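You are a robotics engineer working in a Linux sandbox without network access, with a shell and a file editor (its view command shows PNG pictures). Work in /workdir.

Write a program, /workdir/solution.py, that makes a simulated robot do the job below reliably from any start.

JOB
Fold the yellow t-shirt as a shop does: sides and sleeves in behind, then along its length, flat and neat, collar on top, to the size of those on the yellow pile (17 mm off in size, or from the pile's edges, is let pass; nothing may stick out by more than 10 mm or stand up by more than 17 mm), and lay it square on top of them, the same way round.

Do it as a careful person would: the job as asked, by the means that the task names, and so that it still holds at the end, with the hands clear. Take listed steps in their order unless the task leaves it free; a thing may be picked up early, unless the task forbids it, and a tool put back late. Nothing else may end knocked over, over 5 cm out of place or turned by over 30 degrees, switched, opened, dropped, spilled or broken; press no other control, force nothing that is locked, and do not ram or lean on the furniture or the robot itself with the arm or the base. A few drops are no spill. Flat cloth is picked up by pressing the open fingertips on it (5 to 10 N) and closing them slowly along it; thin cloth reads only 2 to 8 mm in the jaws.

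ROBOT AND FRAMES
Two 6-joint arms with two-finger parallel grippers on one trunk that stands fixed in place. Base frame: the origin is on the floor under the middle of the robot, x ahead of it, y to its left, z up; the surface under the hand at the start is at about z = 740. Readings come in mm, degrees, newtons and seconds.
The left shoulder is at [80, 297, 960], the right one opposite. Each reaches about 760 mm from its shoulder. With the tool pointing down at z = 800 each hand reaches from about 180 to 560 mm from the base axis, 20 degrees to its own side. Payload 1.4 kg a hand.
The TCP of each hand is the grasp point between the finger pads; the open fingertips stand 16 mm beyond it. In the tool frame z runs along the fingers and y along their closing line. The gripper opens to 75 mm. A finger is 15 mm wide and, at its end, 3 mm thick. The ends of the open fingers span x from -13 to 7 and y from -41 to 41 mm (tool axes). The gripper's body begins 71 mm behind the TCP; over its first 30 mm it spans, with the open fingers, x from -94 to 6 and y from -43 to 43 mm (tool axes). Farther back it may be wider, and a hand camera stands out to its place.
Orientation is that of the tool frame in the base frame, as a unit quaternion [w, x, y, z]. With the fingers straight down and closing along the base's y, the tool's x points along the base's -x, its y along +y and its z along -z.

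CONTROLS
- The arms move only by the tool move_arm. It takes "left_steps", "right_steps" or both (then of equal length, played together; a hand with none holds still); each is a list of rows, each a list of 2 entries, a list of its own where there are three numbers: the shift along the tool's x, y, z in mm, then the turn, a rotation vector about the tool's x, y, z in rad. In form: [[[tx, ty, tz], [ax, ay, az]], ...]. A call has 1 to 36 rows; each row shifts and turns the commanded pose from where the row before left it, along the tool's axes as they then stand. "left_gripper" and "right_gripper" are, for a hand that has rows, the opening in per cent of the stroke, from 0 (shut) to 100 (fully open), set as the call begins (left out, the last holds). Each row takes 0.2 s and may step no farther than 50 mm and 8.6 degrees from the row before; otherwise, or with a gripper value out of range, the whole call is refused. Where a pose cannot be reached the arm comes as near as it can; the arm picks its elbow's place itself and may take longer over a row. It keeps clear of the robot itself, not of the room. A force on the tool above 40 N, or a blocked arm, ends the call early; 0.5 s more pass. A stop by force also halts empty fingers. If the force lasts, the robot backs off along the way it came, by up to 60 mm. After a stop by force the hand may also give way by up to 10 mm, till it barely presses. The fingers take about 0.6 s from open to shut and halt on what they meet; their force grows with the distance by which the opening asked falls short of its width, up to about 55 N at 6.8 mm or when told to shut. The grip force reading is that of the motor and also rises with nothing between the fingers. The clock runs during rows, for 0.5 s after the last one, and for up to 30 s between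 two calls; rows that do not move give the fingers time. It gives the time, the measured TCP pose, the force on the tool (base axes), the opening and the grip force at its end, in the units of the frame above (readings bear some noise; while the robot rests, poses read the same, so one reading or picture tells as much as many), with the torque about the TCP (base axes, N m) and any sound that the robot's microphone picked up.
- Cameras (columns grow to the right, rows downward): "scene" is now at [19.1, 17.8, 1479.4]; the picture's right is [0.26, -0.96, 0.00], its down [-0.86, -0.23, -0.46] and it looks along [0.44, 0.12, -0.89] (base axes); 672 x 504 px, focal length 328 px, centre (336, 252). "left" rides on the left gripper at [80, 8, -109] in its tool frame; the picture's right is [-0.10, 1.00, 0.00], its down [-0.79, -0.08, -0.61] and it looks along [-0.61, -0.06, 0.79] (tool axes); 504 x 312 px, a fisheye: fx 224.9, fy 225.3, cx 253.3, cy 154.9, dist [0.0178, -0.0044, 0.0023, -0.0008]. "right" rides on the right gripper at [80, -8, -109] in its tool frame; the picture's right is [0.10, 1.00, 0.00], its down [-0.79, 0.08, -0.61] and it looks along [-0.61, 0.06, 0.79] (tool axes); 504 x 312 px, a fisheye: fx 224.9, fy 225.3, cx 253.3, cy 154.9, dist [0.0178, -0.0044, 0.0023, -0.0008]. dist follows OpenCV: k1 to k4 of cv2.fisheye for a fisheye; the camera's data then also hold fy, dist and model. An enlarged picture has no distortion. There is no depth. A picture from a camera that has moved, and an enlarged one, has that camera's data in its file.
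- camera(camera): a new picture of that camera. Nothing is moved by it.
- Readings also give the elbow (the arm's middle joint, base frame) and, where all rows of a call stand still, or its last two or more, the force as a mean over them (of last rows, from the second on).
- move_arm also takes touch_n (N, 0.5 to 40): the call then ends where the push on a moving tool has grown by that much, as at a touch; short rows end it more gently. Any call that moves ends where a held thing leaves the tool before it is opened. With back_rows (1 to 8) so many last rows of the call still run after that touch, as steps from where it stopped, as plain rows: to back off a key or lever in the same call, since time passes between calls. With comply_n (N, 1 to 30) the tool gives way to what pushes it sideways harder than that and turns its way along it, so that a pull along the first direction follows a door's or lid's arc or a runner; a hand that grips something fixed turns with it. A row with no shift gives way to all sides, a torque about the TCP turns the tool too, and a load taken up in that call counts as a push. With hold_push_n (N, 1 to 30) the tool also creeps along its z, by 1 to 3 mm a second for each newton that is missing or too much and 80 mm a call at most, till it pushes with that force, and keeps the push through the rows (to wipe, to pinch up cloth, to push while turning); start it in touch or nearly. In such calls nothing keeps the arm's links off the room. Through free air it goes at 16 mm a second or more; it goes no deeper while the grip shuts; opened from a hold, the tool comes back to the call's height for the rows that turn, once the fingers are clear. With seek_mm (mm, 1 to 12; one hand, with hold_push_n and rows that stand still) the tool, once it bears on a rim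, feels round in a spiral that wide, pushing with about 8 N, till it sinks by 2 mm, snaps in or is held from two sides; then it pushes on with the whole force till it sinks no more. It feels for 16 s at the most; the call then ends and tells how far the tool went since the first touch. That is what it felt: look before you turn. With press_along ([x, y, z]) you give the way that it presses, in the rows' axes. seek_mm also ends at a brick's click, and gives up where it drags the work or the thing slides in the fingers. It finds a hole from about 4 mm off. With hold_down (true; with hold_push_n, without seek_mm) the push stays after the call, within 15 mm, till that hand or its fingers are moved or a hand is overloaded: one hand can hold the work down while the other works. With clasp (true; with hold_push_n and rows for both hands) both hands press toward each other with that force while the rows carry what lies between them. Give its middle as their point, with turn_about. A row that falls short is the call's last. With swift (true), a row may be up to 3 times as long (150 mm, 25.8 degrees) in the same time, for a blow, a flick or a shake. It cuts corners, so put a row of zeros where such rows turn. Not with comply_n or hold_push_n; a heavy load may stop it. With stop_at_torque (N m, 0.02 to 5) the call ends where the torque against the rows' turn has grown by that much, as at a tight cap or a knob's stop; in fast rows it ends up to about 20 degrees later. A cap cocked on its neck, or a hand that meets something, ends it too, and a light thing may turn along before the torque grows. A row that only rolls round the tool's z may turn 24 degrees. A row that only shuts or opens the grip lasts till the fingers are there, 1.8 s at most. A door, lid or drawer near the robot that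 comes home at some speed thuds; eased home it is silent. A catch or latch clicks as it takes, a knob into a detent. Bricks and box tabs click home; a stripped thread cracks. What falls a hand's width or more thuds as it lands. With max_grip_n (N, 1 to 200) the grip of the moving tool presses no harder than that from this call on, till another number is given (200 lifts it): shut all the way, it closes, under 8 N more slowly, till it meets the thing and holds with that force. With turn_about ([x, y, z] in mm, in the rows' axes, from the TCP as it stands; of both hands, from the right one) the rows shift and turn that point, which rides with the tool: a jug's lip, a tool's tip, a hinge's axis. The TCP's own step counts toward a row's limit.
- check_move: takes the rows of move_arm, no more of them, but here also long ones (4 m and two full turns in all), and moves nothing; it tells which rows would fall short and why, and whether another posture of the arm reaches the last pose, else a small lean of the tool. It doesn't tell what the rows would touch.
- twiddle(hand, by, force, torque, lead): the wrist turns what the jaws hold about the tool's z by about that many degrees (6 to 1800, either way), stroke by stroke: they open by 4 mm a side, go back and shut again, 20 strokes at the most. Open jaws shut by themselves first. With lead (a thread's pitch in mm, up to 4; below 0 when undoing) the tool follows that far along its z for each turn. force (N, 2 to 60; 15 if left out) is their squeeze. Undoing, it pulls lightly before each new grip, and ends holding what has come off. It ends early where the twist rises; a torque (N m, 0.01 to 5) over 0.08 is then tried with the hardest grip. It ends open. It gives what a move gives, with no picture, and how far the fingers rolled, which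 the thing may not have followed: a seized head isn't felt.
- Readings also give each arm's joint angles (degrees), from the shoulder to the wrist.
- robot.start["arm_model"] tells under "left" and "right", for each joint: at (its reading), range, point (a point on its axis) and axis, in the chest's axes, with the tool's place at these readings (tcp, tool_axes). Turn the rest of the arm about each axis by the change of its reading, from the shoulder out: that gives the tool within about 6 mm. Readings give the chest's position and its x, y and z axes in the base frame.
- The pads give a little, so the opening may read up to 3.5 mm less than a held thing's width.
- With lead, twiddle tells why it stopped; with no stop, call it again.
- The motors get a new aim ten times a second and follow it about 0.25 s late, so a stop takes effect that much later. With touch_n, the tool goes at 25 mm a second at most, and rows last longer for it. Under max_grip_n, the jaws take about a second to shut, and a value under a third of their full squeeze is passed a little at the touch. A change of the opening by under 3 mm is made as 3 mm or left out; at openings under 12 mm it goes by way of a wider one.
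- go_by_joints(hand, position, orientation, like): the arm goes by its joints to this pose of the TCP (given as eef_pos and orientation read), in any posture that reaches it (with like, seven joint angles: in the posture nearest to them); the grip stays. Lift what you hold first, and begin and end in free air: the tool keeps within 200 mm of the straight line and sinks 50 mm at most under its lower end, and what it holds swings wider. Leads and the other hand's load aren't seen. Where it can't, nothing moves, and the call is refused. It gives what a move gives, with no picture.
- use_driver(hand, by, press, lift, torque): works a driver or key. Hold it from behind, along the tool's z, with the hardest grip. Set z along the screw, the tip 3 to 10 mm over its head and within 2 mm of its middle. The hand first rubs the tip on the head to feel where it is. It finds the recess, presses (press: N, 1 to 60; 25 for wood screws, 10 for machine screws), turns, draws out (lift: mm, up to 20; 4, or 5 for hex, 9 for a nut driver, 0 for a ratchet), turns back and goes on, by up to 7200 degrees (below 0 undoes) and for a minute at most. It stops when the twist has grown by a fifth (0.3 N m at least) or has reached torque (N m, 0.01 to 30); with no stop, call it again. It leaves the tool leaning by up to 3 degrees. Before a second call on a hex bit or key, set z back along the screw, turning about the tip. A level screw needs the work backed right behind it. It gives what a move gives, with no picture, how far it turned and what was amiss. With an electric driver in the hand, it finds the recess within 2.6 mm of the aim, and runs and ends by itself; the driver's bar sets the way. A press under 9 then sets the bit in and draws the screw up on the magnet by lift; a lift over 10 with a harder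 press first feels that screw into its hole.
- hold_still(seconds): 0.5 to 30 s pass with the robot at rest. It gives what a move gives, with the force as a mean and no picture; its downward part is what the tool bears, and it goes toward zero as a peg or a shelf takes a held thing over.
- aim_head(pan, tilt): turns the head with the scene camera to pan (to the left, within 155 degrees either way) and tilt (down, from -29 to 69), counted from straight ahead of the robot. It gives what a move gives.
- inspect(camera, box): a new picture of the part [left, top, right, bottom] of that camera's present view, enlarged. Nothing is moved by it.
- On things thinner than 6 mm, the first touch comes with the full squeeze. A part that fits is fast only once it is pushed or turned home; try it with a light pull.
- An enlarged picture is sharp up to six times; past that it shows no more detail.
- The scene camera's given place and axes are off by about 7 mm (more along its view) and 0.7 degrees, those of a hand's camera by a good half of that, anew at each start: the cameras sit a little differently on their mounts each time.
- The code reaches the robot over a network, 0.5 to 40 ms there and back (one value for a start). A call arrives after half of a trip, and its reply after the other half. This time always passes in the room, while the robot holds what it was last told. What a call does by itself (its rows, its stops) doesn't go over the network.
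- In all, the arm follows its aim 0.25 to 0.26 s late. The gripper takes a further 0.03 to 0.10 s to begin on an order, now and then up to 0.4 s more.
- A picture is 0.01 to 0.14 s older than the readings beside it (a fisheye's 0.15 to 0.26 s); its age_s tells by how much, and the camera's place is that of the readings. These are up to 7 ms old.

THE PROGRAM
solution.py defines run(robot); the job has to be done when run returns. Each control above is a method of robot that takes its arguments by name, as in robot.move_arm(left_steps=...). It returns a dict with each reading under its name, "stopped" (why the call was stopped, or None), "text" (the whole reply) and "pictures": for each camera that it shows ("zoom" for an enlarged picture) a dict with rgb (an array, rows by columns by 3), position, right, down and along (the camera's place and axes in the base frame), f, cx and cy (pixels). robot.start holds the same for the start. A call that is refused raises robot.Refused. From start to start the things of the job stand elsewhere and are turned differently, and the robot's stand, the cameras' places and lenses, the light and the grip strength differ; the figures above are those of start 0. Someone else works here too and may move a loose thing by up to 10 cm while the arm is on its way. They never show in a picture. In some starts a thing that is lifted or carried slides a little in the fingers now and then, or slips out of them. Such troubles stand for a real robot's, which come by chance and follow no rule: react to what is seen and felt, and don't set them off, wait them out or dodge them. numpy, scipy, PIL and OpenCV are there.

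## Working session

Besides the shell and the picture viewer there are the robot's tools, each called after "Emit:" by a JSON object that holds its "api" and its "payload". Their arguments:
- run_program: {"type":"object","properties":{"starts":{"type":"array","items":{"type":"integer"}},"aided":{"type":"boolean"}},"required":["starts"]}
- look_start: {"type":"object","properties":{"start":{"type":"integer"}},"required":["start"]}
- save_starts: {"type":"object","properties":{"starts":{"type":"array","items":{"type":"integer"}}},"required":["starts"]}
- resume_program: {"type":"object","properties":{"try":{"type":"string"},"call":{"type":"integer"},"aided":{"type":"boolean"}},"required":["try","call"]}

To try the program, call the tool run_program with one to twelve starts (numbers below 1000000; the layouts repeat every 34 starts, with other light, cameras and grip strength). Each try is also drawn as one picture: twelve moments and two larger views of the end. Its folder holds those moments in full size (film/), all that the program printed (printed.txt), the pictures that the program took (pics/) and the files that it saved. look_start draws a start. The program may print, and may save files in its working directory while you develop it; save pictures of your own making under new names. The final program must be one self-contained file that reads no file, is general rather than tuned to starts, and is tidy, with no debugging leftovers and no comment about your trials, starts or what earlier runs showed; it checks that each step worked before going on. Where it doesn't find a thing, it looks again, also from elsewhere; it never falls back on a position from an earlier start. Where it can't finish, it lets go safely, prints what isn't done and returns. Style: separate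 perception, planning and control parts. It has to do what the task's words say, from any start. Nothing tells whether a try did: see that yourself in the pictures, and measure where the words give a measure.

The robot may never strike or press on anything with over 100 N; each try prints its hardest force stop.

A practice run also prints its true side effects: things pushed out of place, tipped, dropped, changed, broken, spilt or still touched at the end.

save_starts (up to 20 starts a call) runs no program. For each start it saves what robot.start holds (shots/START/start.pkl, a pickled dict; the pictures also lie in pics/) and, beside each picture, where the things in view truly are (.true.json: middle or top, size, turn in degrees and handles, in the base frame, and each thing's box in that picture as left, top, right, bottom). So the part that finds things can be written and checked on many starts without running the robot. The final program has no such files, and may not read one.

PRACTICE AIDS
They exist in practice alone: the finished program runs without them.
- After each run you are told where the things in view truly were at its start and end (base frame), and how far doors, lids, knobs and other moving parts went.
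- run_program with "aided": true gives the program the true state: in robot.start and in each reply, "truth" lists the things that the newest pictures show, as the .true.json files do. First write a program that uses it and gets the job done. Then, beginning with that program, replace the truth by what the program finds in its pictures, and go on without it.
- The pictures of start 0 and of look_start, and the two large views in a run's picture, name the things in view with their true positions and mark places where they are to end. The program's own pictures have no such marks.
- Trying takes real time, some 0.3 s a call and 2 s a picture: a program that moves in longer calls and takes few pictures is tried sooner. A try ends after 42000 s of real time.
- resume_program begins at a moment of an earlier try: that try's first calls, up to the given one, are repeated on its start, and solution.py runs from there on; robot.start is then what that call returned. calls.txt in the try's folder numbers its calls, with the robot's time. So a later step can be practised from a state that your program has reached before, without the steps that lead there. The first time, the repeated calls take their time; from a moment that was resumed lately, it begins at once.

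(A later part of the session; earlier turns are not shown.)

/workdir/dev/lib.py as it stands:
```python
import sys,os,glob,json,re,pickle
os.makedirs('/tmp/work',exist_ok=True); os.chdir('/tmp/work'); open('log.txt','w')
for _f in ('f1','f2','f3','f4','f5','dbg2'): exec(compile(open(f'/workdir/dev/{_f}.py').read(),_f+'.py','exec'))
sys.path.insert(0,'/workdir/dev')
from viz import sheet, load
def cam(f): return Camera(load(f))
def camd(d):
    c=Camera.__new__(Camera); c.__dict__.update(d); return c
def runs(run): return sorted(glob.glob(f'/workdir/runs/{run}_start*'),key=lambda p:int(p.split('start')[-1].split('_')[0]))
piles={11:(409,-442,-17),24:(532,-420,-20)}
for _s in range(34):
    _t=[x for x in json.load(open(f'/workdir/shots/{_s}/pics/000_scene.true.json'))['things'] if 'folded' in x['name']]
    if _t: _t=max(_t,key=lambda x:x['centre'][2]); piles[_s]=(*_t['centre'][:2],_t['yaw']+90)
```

```bash
cd /workdir/dev; cat > truth040.py <<'E'
# start: (shirt middle, neck, top slab (x,y,turn))
END={2688:((394,-289,792),(512,-329,783),(404,-302,-103)),2691:((352,-526,792),(466,-553,784),(370,-526,-108)),
2694:((385,-344,792),(500,-345,783),(395,-349,-90)),2697:((396,-440,791),(514,-490,783),(409,-442,-106)),
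2700:((260,-356,792),(381,-359,783),(275,-351,-87)),2703:((358,-486,792),(462,-434,783),(370,-486,-62)),
2706:((526,-351,792),(633,-390,783),(526,-349,-106)),2709:((351,-320,792),(469,-327,783),(363,-329,-88)),
2711:((338,-351,792),(444,-383,783),(354,-352,-104)),2712:((296,-332,793),(411,-321,783),(308,-332,-76)),
2715:((328,-443,792),(435,-441,787),(332,-461,-91)),2718:((437,-315,792),(552,-328,783),(452,-307,-102))}
E
timeout 300 python3 t85.py 040
```

```text
2688 fold -119 collar 116 right -94 left 105 size 236 x 199 | extremes -128 125 -96 111 | true middle [-13.  10.] neck [111.  -2.]
2691 fold -121 collar 107 right -104 left 89 size 228 x 193 | extremes -122 112 -111 96 | true middle [-17.  -6.] neck [100.   4.]
2694 fold -115 collar 116 right -96 left 97 size 232 x 193 | extremes -119 121 -103 102 | true middle [-10.   5.] neck [105.   4.]
2697 fold -118 collar 117 right -104 left 96 size 235 x 199 | extremes -119 124 -108 97 | true middle [-13.  -2.] neck [114. -17.]
2700 fold -108 collar 112 right -103 left 95 size 220 x 198 | extremes -116 119 -106 100 | true middle [-15.  -4.] neck [105. -14.]
2703 fold -112 collar 111 right -96 left 95 size 223 x 191 | extremes -114 115 -99 110 | true middle [-11.   6.] neck [106.   3.]
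2706 fold -118 collar 115 right -104 left 98 size 233 x 202 | extremes -119 118 -110 101 | true middle [ 1. -2.] neck [114. -10.]
2709 fold -115 collar 122 right -94 left 108 size 237 x 201 | extremes -119 123 -99 109 | true middle [-12.   9.] neck [106.  -2.]
2711 fold -120 collar 101 right -104 left 92 size 221 x 195 | extremes -122 105 -104 102 | true middle [-16.  -3.] neck [95. -8.]
2712 fold -112 collar 115 right -100 left 106 size 227 x 206 | extremes -119 124 -106 110 | true middle [-12.   3.] neck [103. -14.]
2715 fold -116 collar 114 right -94 left 101 size 230 x 194 | extremes -117 120 -95 107 | true middle [-4. 18.] neck [103.  22.]
2718 fold -119 collar 108 right -112 left 85 size 228 x 197 | extremes -124 114 -115 95 | true middle [-13. -11.] neck [102.   0.]
```

View /tmp/a.png

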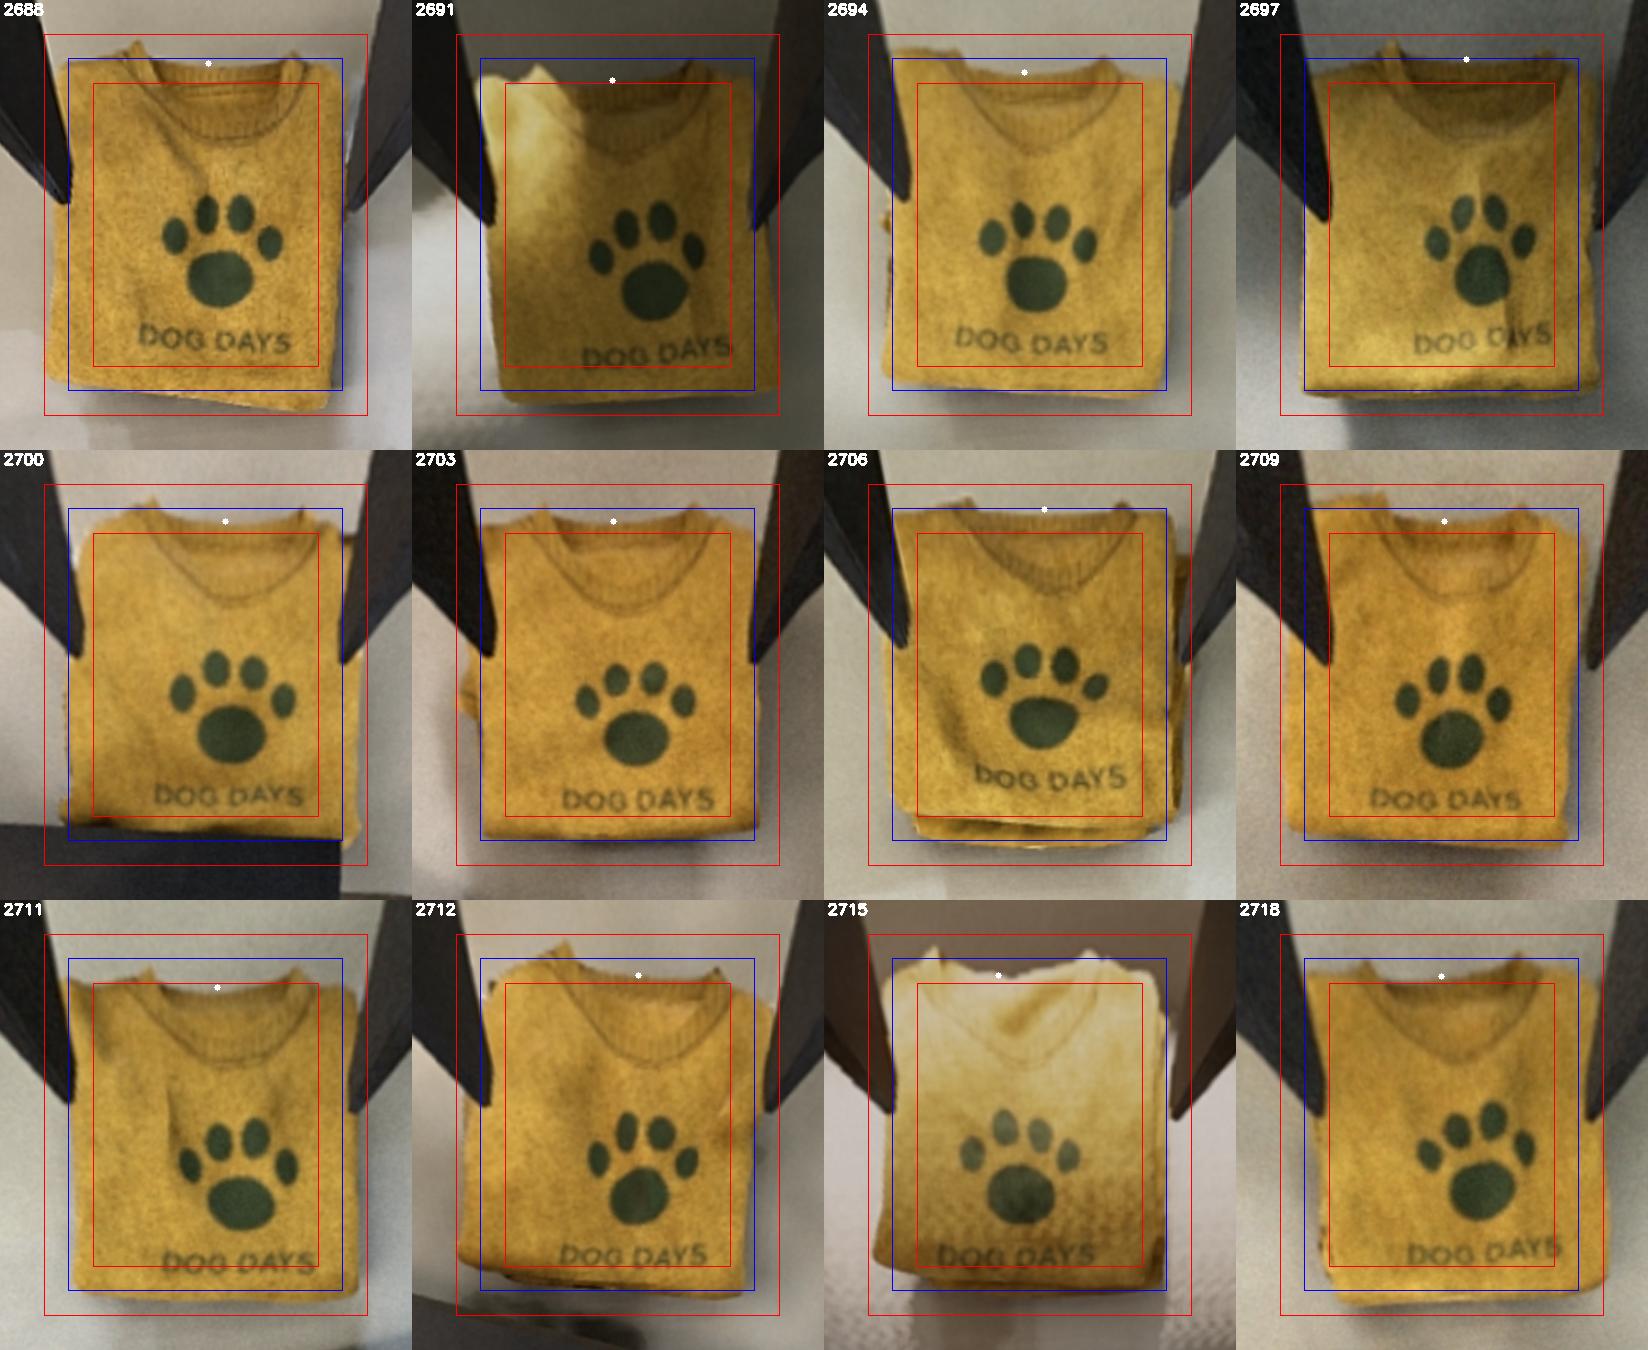

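View /workdir/runs/040_start2700/film.png

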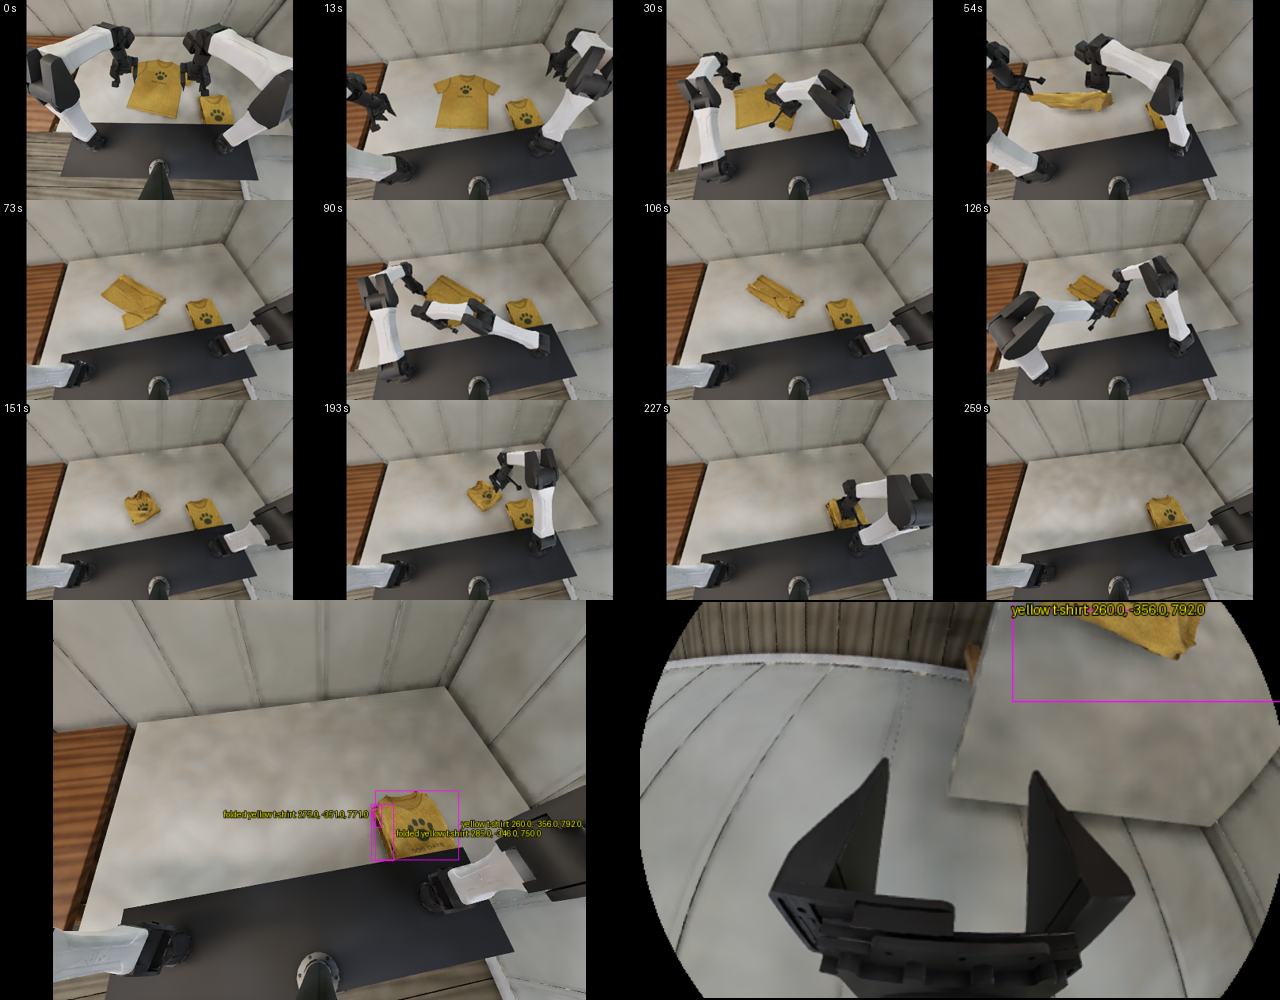

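```bash
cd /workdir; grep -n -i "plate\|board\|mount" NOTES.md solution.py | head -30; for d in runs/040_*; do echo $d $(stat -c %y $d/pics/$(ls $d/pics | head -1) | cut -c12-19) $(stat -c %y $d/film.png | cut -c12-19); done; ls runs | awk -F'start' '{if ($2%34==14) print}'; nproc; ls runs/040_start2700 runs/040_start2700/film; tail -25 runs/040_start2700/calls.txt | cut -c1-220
```

```text
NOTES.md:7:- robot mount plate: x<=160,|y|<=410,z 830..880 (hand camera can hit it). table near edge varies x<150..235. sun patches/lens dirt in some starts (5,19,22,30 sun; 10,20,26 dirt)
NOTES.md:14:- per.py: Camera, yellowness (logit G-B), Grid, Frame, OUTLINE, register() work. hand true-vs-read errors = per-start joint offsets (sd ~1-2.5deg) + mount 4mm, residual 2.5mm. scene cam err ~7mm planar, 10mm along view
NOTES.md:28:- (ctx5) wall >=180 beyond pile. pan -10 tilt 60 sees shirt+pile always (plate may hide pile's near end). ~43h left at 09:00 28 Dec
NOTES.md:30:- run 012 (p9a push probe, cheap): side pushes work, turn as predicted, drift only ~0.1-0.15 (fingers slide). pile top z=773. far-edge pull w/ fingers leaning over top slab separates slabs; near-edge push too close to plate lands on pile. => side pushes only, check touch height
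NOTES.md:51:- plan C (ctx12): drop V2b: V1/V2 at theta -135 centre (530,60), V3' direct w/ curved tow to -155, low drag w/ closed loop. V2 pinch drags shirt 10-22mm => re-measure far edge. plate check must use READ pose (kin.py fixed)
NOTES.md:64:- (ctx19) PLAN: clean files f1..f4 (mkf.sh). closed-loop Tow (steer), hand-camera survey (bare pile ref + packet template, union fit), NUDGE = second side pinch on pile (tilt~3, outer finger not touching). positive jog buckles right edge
solution.py:100:PLATE = np.array([[-120.0, -415.0, 820.0], [163.0, 415.0, 882.0]])      # the box that carries the arms
solution.py:373:        _, score, _, place = cv2.minMaxLoc(cv2.matchTemplate(coarse, body - rim.astype(np.float32), cv2.TM_CCORR))
solution.py:382:    plate = rectangle(*PLATE[:, 0], PLATE[1, 1])
solution.py:384:    unknown |= GRID.fill(camera.seen_at(plate, PLATE[1, 2], view.z))
solution.py:527:        self.template = self._print(view.camera, ink(view.camera.rgb), self.frame, TABLE_Z + PRINT_HEIGHT, 0)
solution.py:540:            scores = np.nan_to_num(cv2.matchTemplate(seen, self.template, cv2.TM_CCOEFF_NORMED))
solution.py:724:ARM_GAP, PLATE_GAP, SHOULDER_GAP = 38.0, 18.0, 68.0       # the last from the shoulder's upright axis
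solution.py:783:        self.shoulder = np.array([[*self.base, PLATE[1, 2]], [*self.base, PLATE[1, 2] + 120]])
solution.py:848:        for box, gap in (PLATE, PLATE_GAP), (self.shoulder, SHOULDER_GAP):
solution.py:1564:        """How the camera sits on its mount, from where it sees the points of the empty fingers."""
runs/040_start2688 00:00:00 00:00:00
runs/040_start2691 00:00:00 00:00:00
runs/040_start2694 00:00:00 00:00:00
runs/040_start2697 00:00:00 00:00:00
runs/040_start2700 00:00:00 00:00:00
runs/040_start2703 00:00:00 00:00:00
runs/040_start2706 00:00:00 00:00:00
runs/040_start2709 00:00:00 00:00:00
runs/040_start2711 00:00:00 00:00:00
runs/040_start2712 00:00:00 00:00:00
runs/040_start2715 00:00:00 00:00:00
runs/040_start2718 00:00:00 00:00:00
011_start150
013_start150
021_start150
022_start150
023_start14
024_start184
025_start354
028_start14
030_start1170
037_start2598
040_start2700
2
runs/040_start2700:
calls.txt
film
film.png
pics
printed.txt
solution.py

runs/040_start2700/film:
00_0s.png
01_13s.png
02_30s.png
03_54s.png
04_73s.png
05_90s.png
06_106s.png
07_126s.png
08_151s.png
09_193s.png
10_227s.png
11_259s.png
165 231.4 s move_arm
166 232.3 s move_arm
167 233.5 s move_arm
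168 234.5 s move_arm
169 235.4 s move_arm
170 236.6 s move_arm
171 237.5 s move_arm
172 239.1 s move_arm
173 240.3 s move_arm
174 241.5 s move_arm
175 242.4 s move_arm
176 243.7 s move_arm
177 244.7 s move_arm
178 245.6 s move_arm
179 246.8 s move_arm
180 247.7 s move_arm
181 248.8 s move_arm
182 250.0 s move_arm
183 250.9 s move_arm
184 252.7 s move_arm
185 252.7 s camera
186 257.0 s move_arm
187 257.8 s go_by_joints
188 258.5 s go_by_joints
189 258.5 s inspect
```

```bash
cd /workdir; sed -n 495,640p solution.py
```

```text
    """A shirt with both sides folded in: its frame runs along them."""

    def __init__(self, stage, view, mask, guess):
        super().__init__(stage, view, mask)
        length = stage.outline[:, 0].max()
        frame = Frame.through((length / 2, 0), GRID.xy[mask].mean(0), guess.angle)
        for _ in range(3):
            slope, offset = np.mean([line_fit(*self.side_edge(frame, side, (20, length - 45))) for side in (1, -1)], 0)
            frame = frame.moved((0, offset), np.degrees(np.arctan(slope)))
            frame = frame.moved((np.median(self.end_edge(frame, -1, (-70, 70))[1]), 0))
        self.frame = Frame(frame.origin, wrap(frame.angle))
        self.sides = {side: self.side_edge(frame, side, (10, length - 35)) for side in (1, -1)}
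        self.collar_end = self.end_edge(frame, 1, (-85, 85))
        self.length = np.percentile(self.collar_end[1], 95)
        self.width = np.median(self.sides[1][1]) - np.median(self.sides[-1][1])
        self.fits = abs(self.length - length) < 50 and abs(self.width - FOLDED_WIDTH) < 40
        ring = frame.local(GRID.contour(mask))
        self.rim = np.c_[ring, outward_normals(ring, 5)][::2]

    def side_at(self, side, u):
        return float(np.interp(u, *self.sides[side]))


class Packet(FoldedShirt):
    """The fully folded shirt. Where its edges don't stand out, it is followed by its print."""

    PRINT_U, PRINT_V, PRINT_MIDDLE, LETTERS_SLANT = (6, 170), (-57, 58), (80, 0), 1.5

    def __init__(self, stage, view, mask, guess):
        super().__init__(stage, view, mask, guess)
        # A thick thing seen at a slant looks larger than it is; two heights together leave its true outline.
        self.field = GRID.distance(mask & View(view.camera, view.z - 4).cloth & View(view.camera, view.z + 4).cloth)
        self.template = self._print(view.camera, ink(view.camera.rgb), self.frame, TABLE_Z + PRINT_HEIGHT, 0)

    def _print(self, camera, image, frame, z, margin):
        u, v = (np.arange(a - margin, b + margin, GRID.CELL) for a, b in (self.PRINT_U, self.PRINT_V))
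        pixels = camera.pixels(frame.at(*np.meshgrid(u, v, indexing="ij")), z)
        return cv2.GaussianBlur(cv2.remap(image, pixels, None, cv2.INTER_LINEAR), (0, 0), 1.2)

    def find_print(self, camera, guess, reach=45, turn=24):
        """The shirt's frame on the pile as its print tells it, or None."""
        image, found = ink(camera.rgb), []
        for angle in np.arange(-turn, turn + 1, 1.5):
            frame = guess.moved((0, 0), angle, FOLDED_MIDDLE)
            seen = self._print(camera, image, frame, PILE_TOP_Z + PRINT_HEIGHT, reach)
            scores = np.nan_to_num(cv2.matchTemplate(seen, self.template, cv2.TM_CCOEFF_NORMED))
            _, score, _, place = cv2.minMaxLoc(scores)
            found.append((score, frame.angle, *frame.put(np.array(place[::-1]) * GRID.CELL - reach + FOLDED_MIDDLE)))
        found = np.array(found)
        _, angle, *middle = np.average(found, 0, np.exp((found[:, 0] - found[:, 0].max()) / 0.015))
        return Frame.through(FOLDED_MIDDLE, middle, angle) if found[:, 0].max() > 0.45 else None

    def find_on_pile(self, camera, bare, guess):
        """The shirt's frame on the pile, seen from above, or None. `bare` is the distance field of the pile alone.

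        The print gives a first idea; creases falsify its angle, but hardly that of its letters. Unless the shirt hangs
        far over, the outlines of shirt and pile together then have to make the one that is seen.
        """
        printed = self.find_print(camera, guess)
        letters = printed and lettering_angle(camera, printed)
        if letters is not None:
            printed = printed.moved((0, 0), letters - self.LETTERS_SLANT, self.PRINT_MIDDLE)
        if printed is None or GRID.sample(bare, printed.put(PACKET.outline)).max() > 60:
            return printed
        rays = edge_rays(camera)
        heights = np.interp(printed.local(camera.hit(rays, PILE_TOP_Z + 12))[:, 0], (150, 215), (PRINT_HEIGHT - 2, 7))
        edge = printed.local(camera.hit(rays, PILE_TOP_Z + heights)) - FOLDED_MIDDLE
        to_pile = GRID.sample(bare, camera.hit(rays, PILE_RIM_Z))
        near = np.nonzero((np.minimum(to_pile, GRID.sample(self.field, self.frame.put(edge + FOLDED_MIDDLE))) < 25)
                          & (to_pile > -8))[0]
        if len(near) < 100:
            return printed
        edge, to_pile = edge[near[::len(near) // 100]], to_pile[near[::len(near) // 100]]
        steps = np.arange(-20, 21, 2.0)
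        moves = np.stack(np.meshgrid(steps, steps, steps), -1).reshape(-1, 3)
        (u, v), (cos, sin) = np.moveaxis(edge - moves[:, None, :2], -1, 0), direction(moves[:, 2:])
        points = np.stack([u * cos + v * sin, v * cos - u * sin], -1)
        gaps = np.minimum(GRID.sample(self.field, self.frame.put(points + FOLDED_MIDDLE)), to_pile)
        doubts = np.c_[moves / (6, 6, 10 if letters is None else 2.5),
                       wrap(moves[:, 2] + printed.angle - guess.angle) / 10]
        costs = 12 * np.log1p((gaps / 5) ** 2).mean(1) + (doubts ** 2).sum(1) / 2
        move = np.average(moves, 0, np.exp(costs.min() - costs))
        return printed.moved(move[:2], move[2], FOLDED_MIDDLE)


@dataclass(eq=False)
class Stage:
    """A stage of the folding: the shirt's outline, the height at which it shows, and how it is measured."""
    name: str
    outline: np.ndarray
    z: float
    kind: type


OPEN = Stage("open", OPEN_OUTLINE, TABLE_Z + 2, SpreadShirt)
FLAPPED = Stage("folded on one side", FLAPPED_OUTLINE, TABLE_Z + 2, SpreadShirt)
STRIP = Stage("folded on both sides", rectangle(0, 430, FOLDED_WIDTH / 2), TABLE_Z + 6, FoldedShirt)
PACKET = Stage("folded", rectangle(0, 225, FOLDED_WIDTH / 2), TABLE_Z + 14, Packet)


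def follow_edges(view, mask, rim, guess, reach, turn):
    """The frame in which the rim (u, v, outward normal) lies on the cloth's edge, or None. The robot may hide some."""
    bright = view.render(brightness(view.camera.rgb, 1.0))
    dark = ndimage.binary_dilation(bright < 0.5 * np.percentile(bright[mask], 25), iterations=3) & ~mask
    field, dark, points, normals = GRID.distance(mask), dark.astype(np.float32), rim[:, :2], rim[:, 2:]

    def place(x):
        return guess.moved(x[:2], x[2], points.mean(0))

    def gaps(x, if_hidden):
        hidden = GRID.sample(dark, place(x).put(points + 5 * normals)) > 0.5
        return np.where(hidden, if_hidden, GRID.sample(field, place(x).put(points)))

    def fit(x, width):
        return least_squares(gaps, x, loss="cauchy", f_scale=width, x_scale=[1, 1, 0.6], max_nfev=15,
                             args=(1.6 * width,))

    shifts = (-0.6 * reach, 0, 0.6 * reach)
    starts = sorted(((du, dv, angle) for du in shifts for dv in shifts for angle in (-turn / 2, turn / 2)),
                    key=lambda x: np.minimum(np.abs(gaps(x, 15)), 25).sum())
    x = fit(min((fit(x, 6) for x in starts[:3]), key=lambda result: result.cost).x, 2.5).x
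    sound = (np.abs(gaps(x, np.inf)) < 4.5).mean() > 0.35 and np.hypot(*x[:2]) < 1.6 * reach and abs(x[2]) < 2 * turn
    return place(x) if sound else None


class Eyes:
    """Finds the shirt and the pile with the scene camera."""

    AIMS = ((-10, 60), (-24, 64), (4, 56), (-10, 60))      # of the head: pan and tilt

    def __init__(self, robot):
        self.robot, self.scene, self.pile, self.pile_view = robot, None, None, None
        self.alarmed = False

    def close_up(self, polygon, z):
        """An enlarged picture of the polygon."""
        pixels, size = self.scene.pixels(polygon, z), np.array(self.scene.rgb.shape[1::-1])
        half = min((np.ptp(pixels, axis=0) / size).max(), 1) * size / 2
        middle = np.clip((pixels.max(0) + pixels.min(0)) / 2, half, size - half)
        box = [int(x) for x in np.r_[middle - half, middle + half]]
        return Camera(self.robot.inspect(camera="scene", box=box)["pictures"]["zoom"])

    def _view(self, polygon, z):
        return View(self.close_up(polygon, z), z, polygon)

    def _off_pile(self):
```

```bash
cd /workdir; sed -n 1340,1440p solution.py; grep -n "def \|^class " solution.py | sed -n '150,260p'
```

```text
def pull_point(start, end, v=-55.0):
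    """Where along the line v the folded shirt has to be pulled to follow the steady curve from start to end."""
    turn, chord = wrap(end.angle - start.angle), end.put(FOLDED_MIDDLE) - start.put(FOLDED_MIDDLE)
    ahead, aside = direction(bearing(chord) - start.angle - turn / 2)
    lever = GYRATION ** 2 * np.radians(turn) / (np.linalg.norm(chord) + 1e-6)
    return FOLDED_MIDDLE[0] + lever * aside + (v + lever * ahead) * ahead / min(aside, -0.05)


def tow_starts(start, place, steering):
    """Frames close beside the pile that the folded shirt can be slid to, and then be towed from."""
    for turn in range(-10, 46, 5):
        for way in range(30, 101, 7):
            for distance in range(200, 400, 10):
                grip = steering.goal + distance * direction(steering.end.angle + way)
                frame = Frame.through(Steering.GRIP, grip, steering.end.angle + turn)
                passing = (gap_between(arc_frame(start, frame, share), place) > 14 for share in (0.7, 0.8, 0.9))
                if gap_between(frame, place) > 22 and all(passing):
                    yield frame
                    break


def plan_approach(packet, place, base, eagerness):
    """The tow to this place on the pile, or the slide that has to come before it. Eagerness counts for the tow.

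    Where the arm can't reach far enough for a tow that ends square, it ends askew: so that one more pull, at the
    folded end, swings the shirt into its place.
    """
    options, start = [], packet.frame
    for skew, bother in SKEWS.items():
        if options and min(cost for cost, _ in options) < bother - eagerness:
            break
        aim = place.moved((0, 0), skew, SWING_PIVOT)
        steering = Steering(aim, base)
        options.append((bother + steering.cost(start) - eagerness, Tow(packet, start, aim, base, False)))
        for frame in tow_starts(start, place, steering):
            wanted = pull_point(start, frame)
            at = np.clip(wanted, 45, 160)
            reaches = np.linalg.norm(frame.put([(at, -55), Steering.GRIP]) - base, axis=1)
            near_robot = max(230 - frame.put(PACKET.outline)[:, 0].min(), 0)
            cost = overreach(reaches, (580, 515)).sum() + near_robot / 10 + min(abs(wanted - at) / 25, 4)
            slide = Slide(packet, start, frame, -1, at, False, np.interp(reaches[0], (600, 660), (10, 22)))
            options.append((bother + steering.cost(frame) + cost, slide))
    return min(options, key=lambda option: option[0])[1]


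def misfit(shift, turn):
    """How far the folded shirt's ends and sides lie from the pile's, if it is off by this shift and turn."""
    return np.abs(shift) + 0.38 * np.multiply.outer(np.abs(np.radians(turn)), (FOLDED_WIDTH, FOLDED_LENGTH))


def offset(frame, place):
    """The shift of the folded shirt's middle from its place, and its turn."""
    return place.local(frame.put(FOLDED_MIDDLE)) - FOLDED_MIDDLE, wrap(frame.angle - place.angle)


def weighed(frame, place, overhangs):
    """The frame of a shirt near its place, corrected by how much more it hangs over one edge than over the other."""
    shift, turn = offset(frame, place)
    seen = (overhangs[1] - overhangs[0]) / 2 + (0, 35 * np.radians(turn))      # the sides show near the folded end
    return frame.moved(0.6 * (seen - shift) * (np.abs(shift) < 16) * (abs(turn) < 8))


def needs_nudge(frame, place, overhangs):
    """Whether an edge lies well off, or the cloth hangs well over one while there is room at the other."""
    lopsided = (overhangs.max(0) > 15.5) & (np.ptp(overhangs, axis=0) > 10)
    return misfit(*offset(frame, place)).max() > 13.5 or lopsided.any()


def possible_pulls():
    """Pulls on the pile: at which side and where, how they shift and turn the shirt, and the risk of a crease."""
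    choices = (1, -1), range(50, 171, 10), np.linspace(0, 1, 5), np.r_[2:31:2, 34:101:4]
    side, at, slant, length = np.reshape(np.meshgrid(*choices), (4, -1))
    lever = np.c_[at - FOLDED_MIDDLE[0], 60 * side]
    way = 90 * side + slant * wrap(bearing(lever) - 90 * side)
    turn = length * np.degrees((lever * direction(way - 90).T).sum(1)) / PILE_GYRATION ** 2
    risk = length * (0.03 + np.interp(at, (120, 170), (0, 1)) * np.where(side > 0, 0.02, 0.12))
    return side, at, (length * direction(way + turn / 2)).T, turn, risk


def plan_nudge(packet, start, place, base):
    """The slide on the pile that best squares the shirt up, alone or with a second one; or else a tow."""
    (shift, turn), (sides, ats, shifts, turns, risks) = offset(start, place), possible_pulls()
    left_over = Frame(shift, turn).put(shifts), turn + turns
    costs = np.linalg.norm(misfit(*left_over), 4, axis=1) + risks

    def outlook(i):
        then = np.linalg.norm(misfit(left_over[0][i] + shifts, left_over[1][i] + turns), 4, axis=1) + risks
        return min(costs[i], 4.5 + 0.3 * costs[i] + 0.7 * (then.min() + risks[i]))

    if costs.min() < 40:
        i = min(np.argsort(costs)[:300], key=outlook)
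        return Slide(packet, start, start.moved(shifts[i], turns[i], FOLDED_MIDDLE), int(sides[i]), ats[i], True)
    on_pile = (np.abs(offset(start.moved((-62, -94)), place)[0]) < (115, 95)).all()
    return Tow(packet, start, place, base, on_pile)


def plan_pats(frame):
    """Where the fingertips press the shirt on the pile flat: along its folded sides, which stand up most."""
    spots = (105, 64), (45, 64), (80, 36), (130, 36), (155, 62), (195, 62), (195, -62), (150, -64), (95, -64), (40, -64)
    return [Goal(np.r_[frame.put(spot), PILE_TOP_Z + 7], frame.angle, 5, slack=0.3, floor=PILE_TOP_Z + 36)
            for spot in spots]
1224:class Steering:
1234:    def __init__(self, place, base, grip=GRIP):
1239:    def left(self, hand):
1242:    def trail(self, paths, tail, drift=1):
1254:    def steer(self, hand, tail):
1269:    def cost(self, start):
1274:class Tow(EdgePull):
1280:    def __init__(self, packet, start, place, base, on_pile):
1285:    def near_tail(u, v):
1288:    def _goal(self, xy, height):
1291:    def begin(self, hold):
1302:    def leg(self, hand, shirt, until):
1321:    def lying(self, hand):
1325:    def finish(self, hand, printed):
1333:def gap_between(a, b):
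1340:def pull_point(start, end, v=-55.0):
1348:def tow_starts(start, place, steering):
1361:def plan_approach(packet, place, base, eagerness):
1385:def misfit(shift, turn):
1390:def offset(frame, place):
1395:def weighed(frame, place, overhangs):
1402:def needs_nudge(frame, place, overhangs):
1408:def possible_pulls():
1419:def plan_nudge(packet, start, place, base):
1425:    def outlook(i):
1436:def plan_pats(frame):
1443:def place_on(pile, packet):
1448:def plan_overlook(pile, chain):
1463:class Arm:
1466:    def __init__(self, start, hand):
1475:    def read(self, reply):
1482:    def halted(self):
1488:    def q(self):
1493:    def tip(self):
1497:    def stance(self):
1500:    def is_near(self, q):
1504:    def friction(self, q):
1509:    def bend(self, q, load):
1514:    def commands(self, postures, load):
1526:    def arrived(self, command, joints, load):
1531:    def _true_pose(self, errors):
1534:    def true_camera(self, camera, errors=None):
1543:    def believe(self, errors, doubt):
1547:    def _slopes(self, measure):
1551:    def _learn(self, measure, seen, noise):
1559:    def learn_touch(self, z):
1563:    def learn_fingers(self, camera):
1566:            def pixel(errors):
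1575:    def learn_place(self, camera, field, z):
1582:        def move(errors):
1598:class Motion:
1601:    def __init__(self, robot):
1606:    def _read(self, reply):
1610:    def settle(self, hands):
1620:    def _call(self, rows, openings=None, **options):
1640:    def _rows(self, commands):
1658:    def follow(self, postures, openings=None, rest=0, loads=None):
1672:    def _arrive(self, postures, openings, rest):
1680:    def _goal_rows(self, route, step):
1688:    def _postures(self, rows, caution=0):
1696:    def _aim_at(self, goals):
1700:    def nearest(self, rows):
1705:    def glide(self, route, step, openings=None, check=lambda: None):
1718:    def feel(self, goals, step, **options):
1723:    def _swing(self, ends, clear=850.0):
1740:    def gap(self, postures):
1743:    def _safest_order(self, ends):
1745:        def merit(order):
1756:    def travel(self, goals, openings=None, rest=0):
1767:    def bear(self, loads):
1774:    def grip(self, openings, **options):
1779:class Hands:
1784:    def __init__(self, robot):
1789:    def park(self):
1793:    def picture(self, hand):
1796:    def hover(self, pinches):
1800:    def find_bearings(self, hand, field, z):
1817:    def _press(self, pinches, load):
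1836:    def _close(self, pinches):
1845:    def pinch(self, pinches):
1863:    def _check_hold(self):
1867:    def carry(self, route, step):
1871:    def release(self, away, openings=None):
1878:    def pat(self, goals):
1886:    def put_back(self):
1897:class Overlook:
1900:    def __init__(self, hands, mapped, packet):
1913:    def _go(self):
1916:    def recall(self):
1920:    def find(self, packet, guess):
1929:    def stray_area(self):
1938:class Job:
1944:    def __init__(self, robot):
1949:    def do(self):
1965:    def recover(self, setback):
1970:    def attempt(self, shirt, plan, step):
1982:    def take(self, shirt, plan):
1989:    def fold(self, shirt):
2003:    def turn(self, _, plan, holds):
2007:    def flip(self, _, plan, holds):
2012:    def fold_side(self, shirt, plan, holds):
2016:    def fold_length(self, strip, plan, holds):
2023:    def slide(self, _, plan, holds):
2027:    def tow(self, packet, plan, holds):
2040:    def look_for_print(self, packet, guess, reach):
2044:    def bring_to_pile(self, packet):
2070:    def locate(self, packet, overlook, guess):
2081:    def nudge(self, packet, start, place):
2093:    def square_up(self, packet, overlook, guess):
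2109:def run(robot):
```

```bash
cd /workdir; sed -n 1440,1462p solution.py; sed -n 1779,1795p solution.py; sed -n 1895,2117p solution.py; ls runs/040_start2700/pics | tail; grep -rl "still touched" runs/*/*.txt 2>/dev/null | head
```

```text
            for spot in spots]


def place_on(pile, packet):
    """The frame in which the folded shirt lies square on the pile."""
    return Frame.through((np.clip(packet.length, 220, 240) / 2, 0), pile.put(PILE_MIDDLE), pile.angle)


def plan_overlook(pile, chain):
    """The goal from which the right hand's camera sees all of the pile between the open fingers."""
    goal = Goal(np.r_[pile.at(65, -18), PILE_TOP_Z + 185], pile.angle, -10, slack=0.3)
    lean = chain.goal(chain.solve(goal)[0], goal).lean
    return goal.but(np.r_[-np.clip(3 * (lean - goal.lean), 0, 70) * pile.u, 0])


# ---------------------------------------------------------------- control

FRICTION = np.radians([0.33, 1.0, 1.15, 1.85, 1.2, 1.5])     # how far each joint trails its command
STIFFNESS = np.array([80, 80, 80, 10, 10, 10.0])              # N m for each radian that a joint is held back
FINGER_POINT = np.array([5.5, 2.5, 16.0])                     # a shut finger's point as the hand's camera sees it
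ROW_MM, ROW_RAD, CALL_ROWS, STROKE = 48.0, np.radians(8.3), 13, 75.0


class Hands:
    """Takes cloth up, carries it and lets go of it."""

    LOAD, SQUEEZE = 7.0, 40.0

    def __init__(self, robot):
        self.robot, self.motion = robot, Motion(robot)
        self.arms, self.chains = self.motion.arms, self.motion.chains
        self.way = []      # the goals passed since the cloth was taken up

    def park(self):
        self.motion.travel(PARK)
        self.motion.settle(HANDS)

    def picture(self, hand):
        return Camera(self.robot.camera(camera=hand)["pictures"][hand])



class Overlook:
    """Looks down on the pile with the right hand's camera, always from one place, so that its errors cancel."""

    def __init__(self, hands, mapped, packet):
        """`mapped` is the pile's frame as the scene camera has it."""
        self.hands, self.arm, self.mapped = hands, hands.arms["right"], mapped
        self.goal = plan_overlook(mapped, self.arm.chain)
        self._go()
        field = GRID.distance(GRID.fill(mapped.put(PILE_OUTLINE)))
        self.camera = self.latest = hands.find_bearings("right", field, PILE_RIM_Z)
        self.goal, self.bearings = self.arm.goal, (self.arm.errors, self.arm.doubt)
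        view = View(self.camera, PILE_RIM_Z)
        self.bare = GRID.distance(view.cloth & GRID.fill(mapped.put(rectangle(-25, 255, 120))))
        self.pile = find_pile(view, packet.frame.put(PACKET.outline)) or mapped
        self.overhangs = np.zeros((2, 2))

    def _go(self):
        self.hands.motion.travel({"right": self.goal}, {"right": STROKE}, rest=2)

    def recall(self):
        """Go by the errors that the arm has over the pile."""
        self.arm.believe(*self.bearings)

    def find(self, packet, guess):
        """The frame of the folded shirt on the pile, or None."""
        self.recall()
        self._go()
        self.latest = steadied(self.arm.true_camera(self.hands.picture("right")), self.camera, self.pile)
        self.overhangs = find_overhangs(self.latest, self.pile)
        found = packet.find_on_pile(self.latest, self.bare, guess)
        return found and weighed(found, place_on(self.pile, packet), self.overhangs)

    def stray_area(self):
        """The area of cloth that the latest look showed well beyond the pile's edges."""
        edges = self.pile.put(rectangle(-FOLDED_LENGTH / 2, FOLDED_LENGTH / 2, FOLDED_WIDTH / 2) + PILE_MIDDLE)
        cloth = View(self.latest, PILE_TOP_Z).patch(edges)
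        return GRID.area(cloth & (GRID.distance(GRID.fill(edges)) > 20))


# ---------------------------------------------------------------- the job

class Job:
    """Does one step after the other, and looks after each what has become of the shirt."""

    PASSABLE = 17.0         # how far off the edges and the size may be
    STRAY_AREA = 400.0      # how much cloth may seem to lie well beyond the pile

    def __init__(self, robot):
        self.eyes, self.hands = Eyes(robot), Hands(robot)
        self.right = self.hands.arms["right"]
        self.undone = "the shirt isn't folded"

    def do(self):
        self.hands.park()
        packet = self.fold(self.eyes.search([(OPEN, range(-180, 180, 4))]))
        self.undone = "the shirt is folded, but isn't on the pile"
        packet, overlook, lying = self.bring_to_pile(packet)
        self.undone = "the shirt is folded and on the pile, but not square on it"
        lying = self.square_up(packet, overlook, lying)
        if overlook.stray_area() > self.STRAY_AREA:
            raise Setback("cloth sticks out beyond the pile")
        self.hands.park()
        if self.look_for_print(packet, lying, 45) is None:
            raise Setback("with the hands clear, it isn't seen there")
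        self.undone = "the shirt is on the pile, but hasn't the pile's size"
        if max(abs(packet.length - FOLDED_LENGTH), abs(packet.width - FOLDED_WIDTH)) > self.PASSABLE:
            raise Setback(f"it measures {packet.length:.0f} by {packet.width:.0f} mm")

    def recover(self, setback):
        print(f"Looking again: {setback}.")
        self.hands.put_back()
        self.hands.park()

    def attempt(self, shirt, plan, step):
        """Take the shirt up and do the step. Gives the shirt as it is seen afterwards."""
        places = [(plan.stage, plan.end), (shirt.stage, shirt.frame)]
        try:
            step(shirt, plan, self.take(shirt, plan))
            self.hands.park()
            places[0] = plan.stage, plan.end
        except Setback as setback:
            self.recover(setback)
            places.reverse()
        return self.eyes.find(places)

    def take(self, shirt, plan):
        self.hands.hover(plan.pinches)
        self.eyes.check_unmoved(shirt.view)
        for hand in plan.pinches:
            self.hands.find_bearings(hand, shirt.field, shirt.stage.z)
        return self.hands.pinch(plan.pinches)

    def fold(self, shirt):
        for _ in range(9):
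            if shirt.stage is STRIP:
                shirt = self.attempt(shirt, LengthFold(shirt), self.fold_length)
            elif shirt.stage is FLAPPED:
                shirt = self.attempt(shirt, SideFold(shirt), self.fold_side)
            elif Turn.is_needed(shirt):
                shirt = self.attempt(shirt, Turn(shirt, self.eyes.pile, self.hands.chains), self.turn)
            else:
                shirt = self.attempt(shirt, Flip(shirt), self.flip)
            if shirt.stage is PACKET:
                return shirt
        raise Setback(f"it is still {shirt.stage.name} after several tries")

    def turn(self, _, plan, holds):
        self.hands.carry(plan.route(holds), 25)
        self.hands.release(plan.away)

    def flip(self, _, plan, holds):
        self.hands.carry(plan.rise(holds), 35)
        self.hands.carry(plan.descent(holds), 25)
        self.hands.release(plan.away)

    def fold_side(self, shirt, plan, holds):
        self.hands.carry(plan.route(holds, self.eyes.glimpse(shirt.stage, shirt.frame)), 22)
        self.hands.release(plan.away, plan.RELEASE)

    def fold_length(self, strip, plan, holds):
        route, hem = plan.draw(holds)
        self.hands.carry(route, 22)
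        hem = self.eyes.follow(strip, lambda u, v: u < 105, hem, 45, 21) or hem
        self.hands.carry(plan.lay(hem), 22)
        self.hands.release(plan.away, dict.fromkeys(HANDS, plan.RELEASE))

    def slide(self, _, plan, holds):
        self.hands.carry(plan.route(holds["right"]), 30)
        self.hands.release(plan.away, {"right": plan.RELEASE})

    def tow(self, packet, plan, holds):
        route, legs = plan.begin(holds["right"])
        self.hands.carry(route, 25)
        shirt = plan.start
        for until in legs:
            route, shirt = plan.leg(self.right.tip[:2], shirt, until)
            self.hands.carry(route, 30)
            if until in plan.LOOKS:
                shirt = self.eyes.follow(packet, plan.near_tail, shirt, 30, 14) or shirt
        printed = self.look_for_print(packet, plan.end, 45)
        self.hands.carry(plan.finish(self.right.tip[:2], printed), 10)
        self.hands.release(plan.away, {"right": plan.RELEASE})

    def look_for_print(self, packet, guess, reach):
        around = guess.put(rectangle(-30 - reach, 255 + reach, 155 + reach))
        return packet.find_print(self.eyes.close_up(around, PILE_TOP_Z + PRINT_HEIGHT), guess, reach)

    def bring_to_pile(self, packet):
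        """Gives the folded shirt as it was last measured, the overlook, and about where the shirt now lies."""
        overlook = None
        for attempt in range(8):
            if not self.eyes.measure_pile(packet):
                continue
            if overlook is None or misfit(*offset(self.eyes.pile, overlook.mapped)).max() > 14:
                overlook = Overlook(self.hands, self.eyes.pile, packet)
            plan = plan_approach(packet, place_on(overlook.mapped, packet), self.right.chain.base, 2.5 + 4 * attempt)
            if isinstance(plan, Slide):
                packet = self.attempt(packet, plan, self.slide)
                continue
            try:
                self.eyes.check_unmoved(self.eyes.pile_view)
                holds = self.take(packet, plan)
                overlook.recall()
                self.tow(packet, plan, holds)
                return packet, overlook, plan.end
            except Setback as setback:
                lying = plan.lying(self.right.tip[:2]) if plan.hold else packet.frame
                self.recover(setback)
            if gap_between(lying, overlook.mapped) < -25:
                return packet, overlook, lying
            packet = self.eyes.find([(PACKET, lying)])
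        raise Setback("it can't be brought there")

    def locate(self, packet, overlook, guess):
        """The frame of the shirt on the pile: from the overlook, or else with the scene camera's help."""
        found = overlook.find(packet, guess)
        if found is None:
            self.hands.park()
            printed = self.look_for_print(packet, guess, 100)
            found = printed and (overlook.find(packet, printed) or printed)
        if found is None:
            raise Setback("it can't be made out there")
        return found

    def nudge(self, packet, start, place):
        """Pull the shirt on the pile toward its place. Gives the frame in which it is then expected."""
        plan = plan_nudge(packet, start, place, self.right.chain.base)
        step = self.slide if isinstance(plan, Slide) else self.tow
        try:
            self.hands.hover(plan.pinches)
            step(packet, plan, self.hands.pinch(plan.pinches))
        except Setback as setback:
            self.recover(setback)
            return start
        return plan.end

    def square_up(self, packet, overlook, guess):
        """Nudge the shirt into its place and pat it flat. Gives the frame in which it is then seen."""
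        place = place_on(overlook.pile, packet)
        found = self.locate(packet, overlook, guess)
        for nudges in 4, 2:
            for _ in range(nudges):
                if needs_nudge(found, place, overlook.overhangs):
                    found = self.locate(packet, overlook, self.nudge(packet, found, place))
            self.hands.pat(plan_pats(found))
            found = self.locate(packet, overlook, found)
            off = max(misfit(*offset(found, place)).max(), overlook.overhangs.max() - 1)
            if off <= self.PASSABLE:
                return found
        raise Setback(f"an edge lies {off:.0f} mm off")


def run(robot):
    job = Job(robot)
    try:
        job.do()
    except (Setback, robot.Refused) as setback:
        print(f"Not done: {job.undone} ({setback}).")
        for step in job.hands.put_back, job.hands.put_back, job.hands.park:
            with contextlib.suppress(Setback, robot.Refused):
                step()
171_zoom.json
171_zoom.png
173_zoom.json
173_zoom.png
178_right.json
178_right.png
218_right.json
218_right.png
223_zoom.json
223_zoom.png
```

```bash
cd /workdir; python3 - <<'E'
import glob,cv2,numpy as np
d='runs/040_start2700'
fs=sorted(glob.glob(d+'/pics/*.png'))
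print(fs[-8:])
r=[f for f in fs if 'right' in f][-1]
z=[f for f in fs if 'zoom' in f][-1]
a=cv2.imread(r); b=cv2.imread(z); c=cv2.imread(d+'/film/11_259s.png')
H=620
ims=[cv2.resize(x,(int(x.shape[1]*H/x.shape[0]),H),interpolation=cv2.INTER_CUBIC) for x in (a,b)]
cv2.imwrite('/tmp/b.png',np.hstack(ims))
E
```

```text
['runs/040_start2700/pics/164_zoom.png', 'runs/040_start2700/pics/166_zoom.png', 'runs/040_start2700/pics/169_zoom.png', 'runs/040_start2700/pics/171_zoom.png', 'runs/040_start2700/pics/173_zoom.png', 'runs/040_start2700/pics/178_right.png', 'runs/040_start2700/pics/218_right.png', 'runs/040_start2700/pics/223_zoom.png']
```

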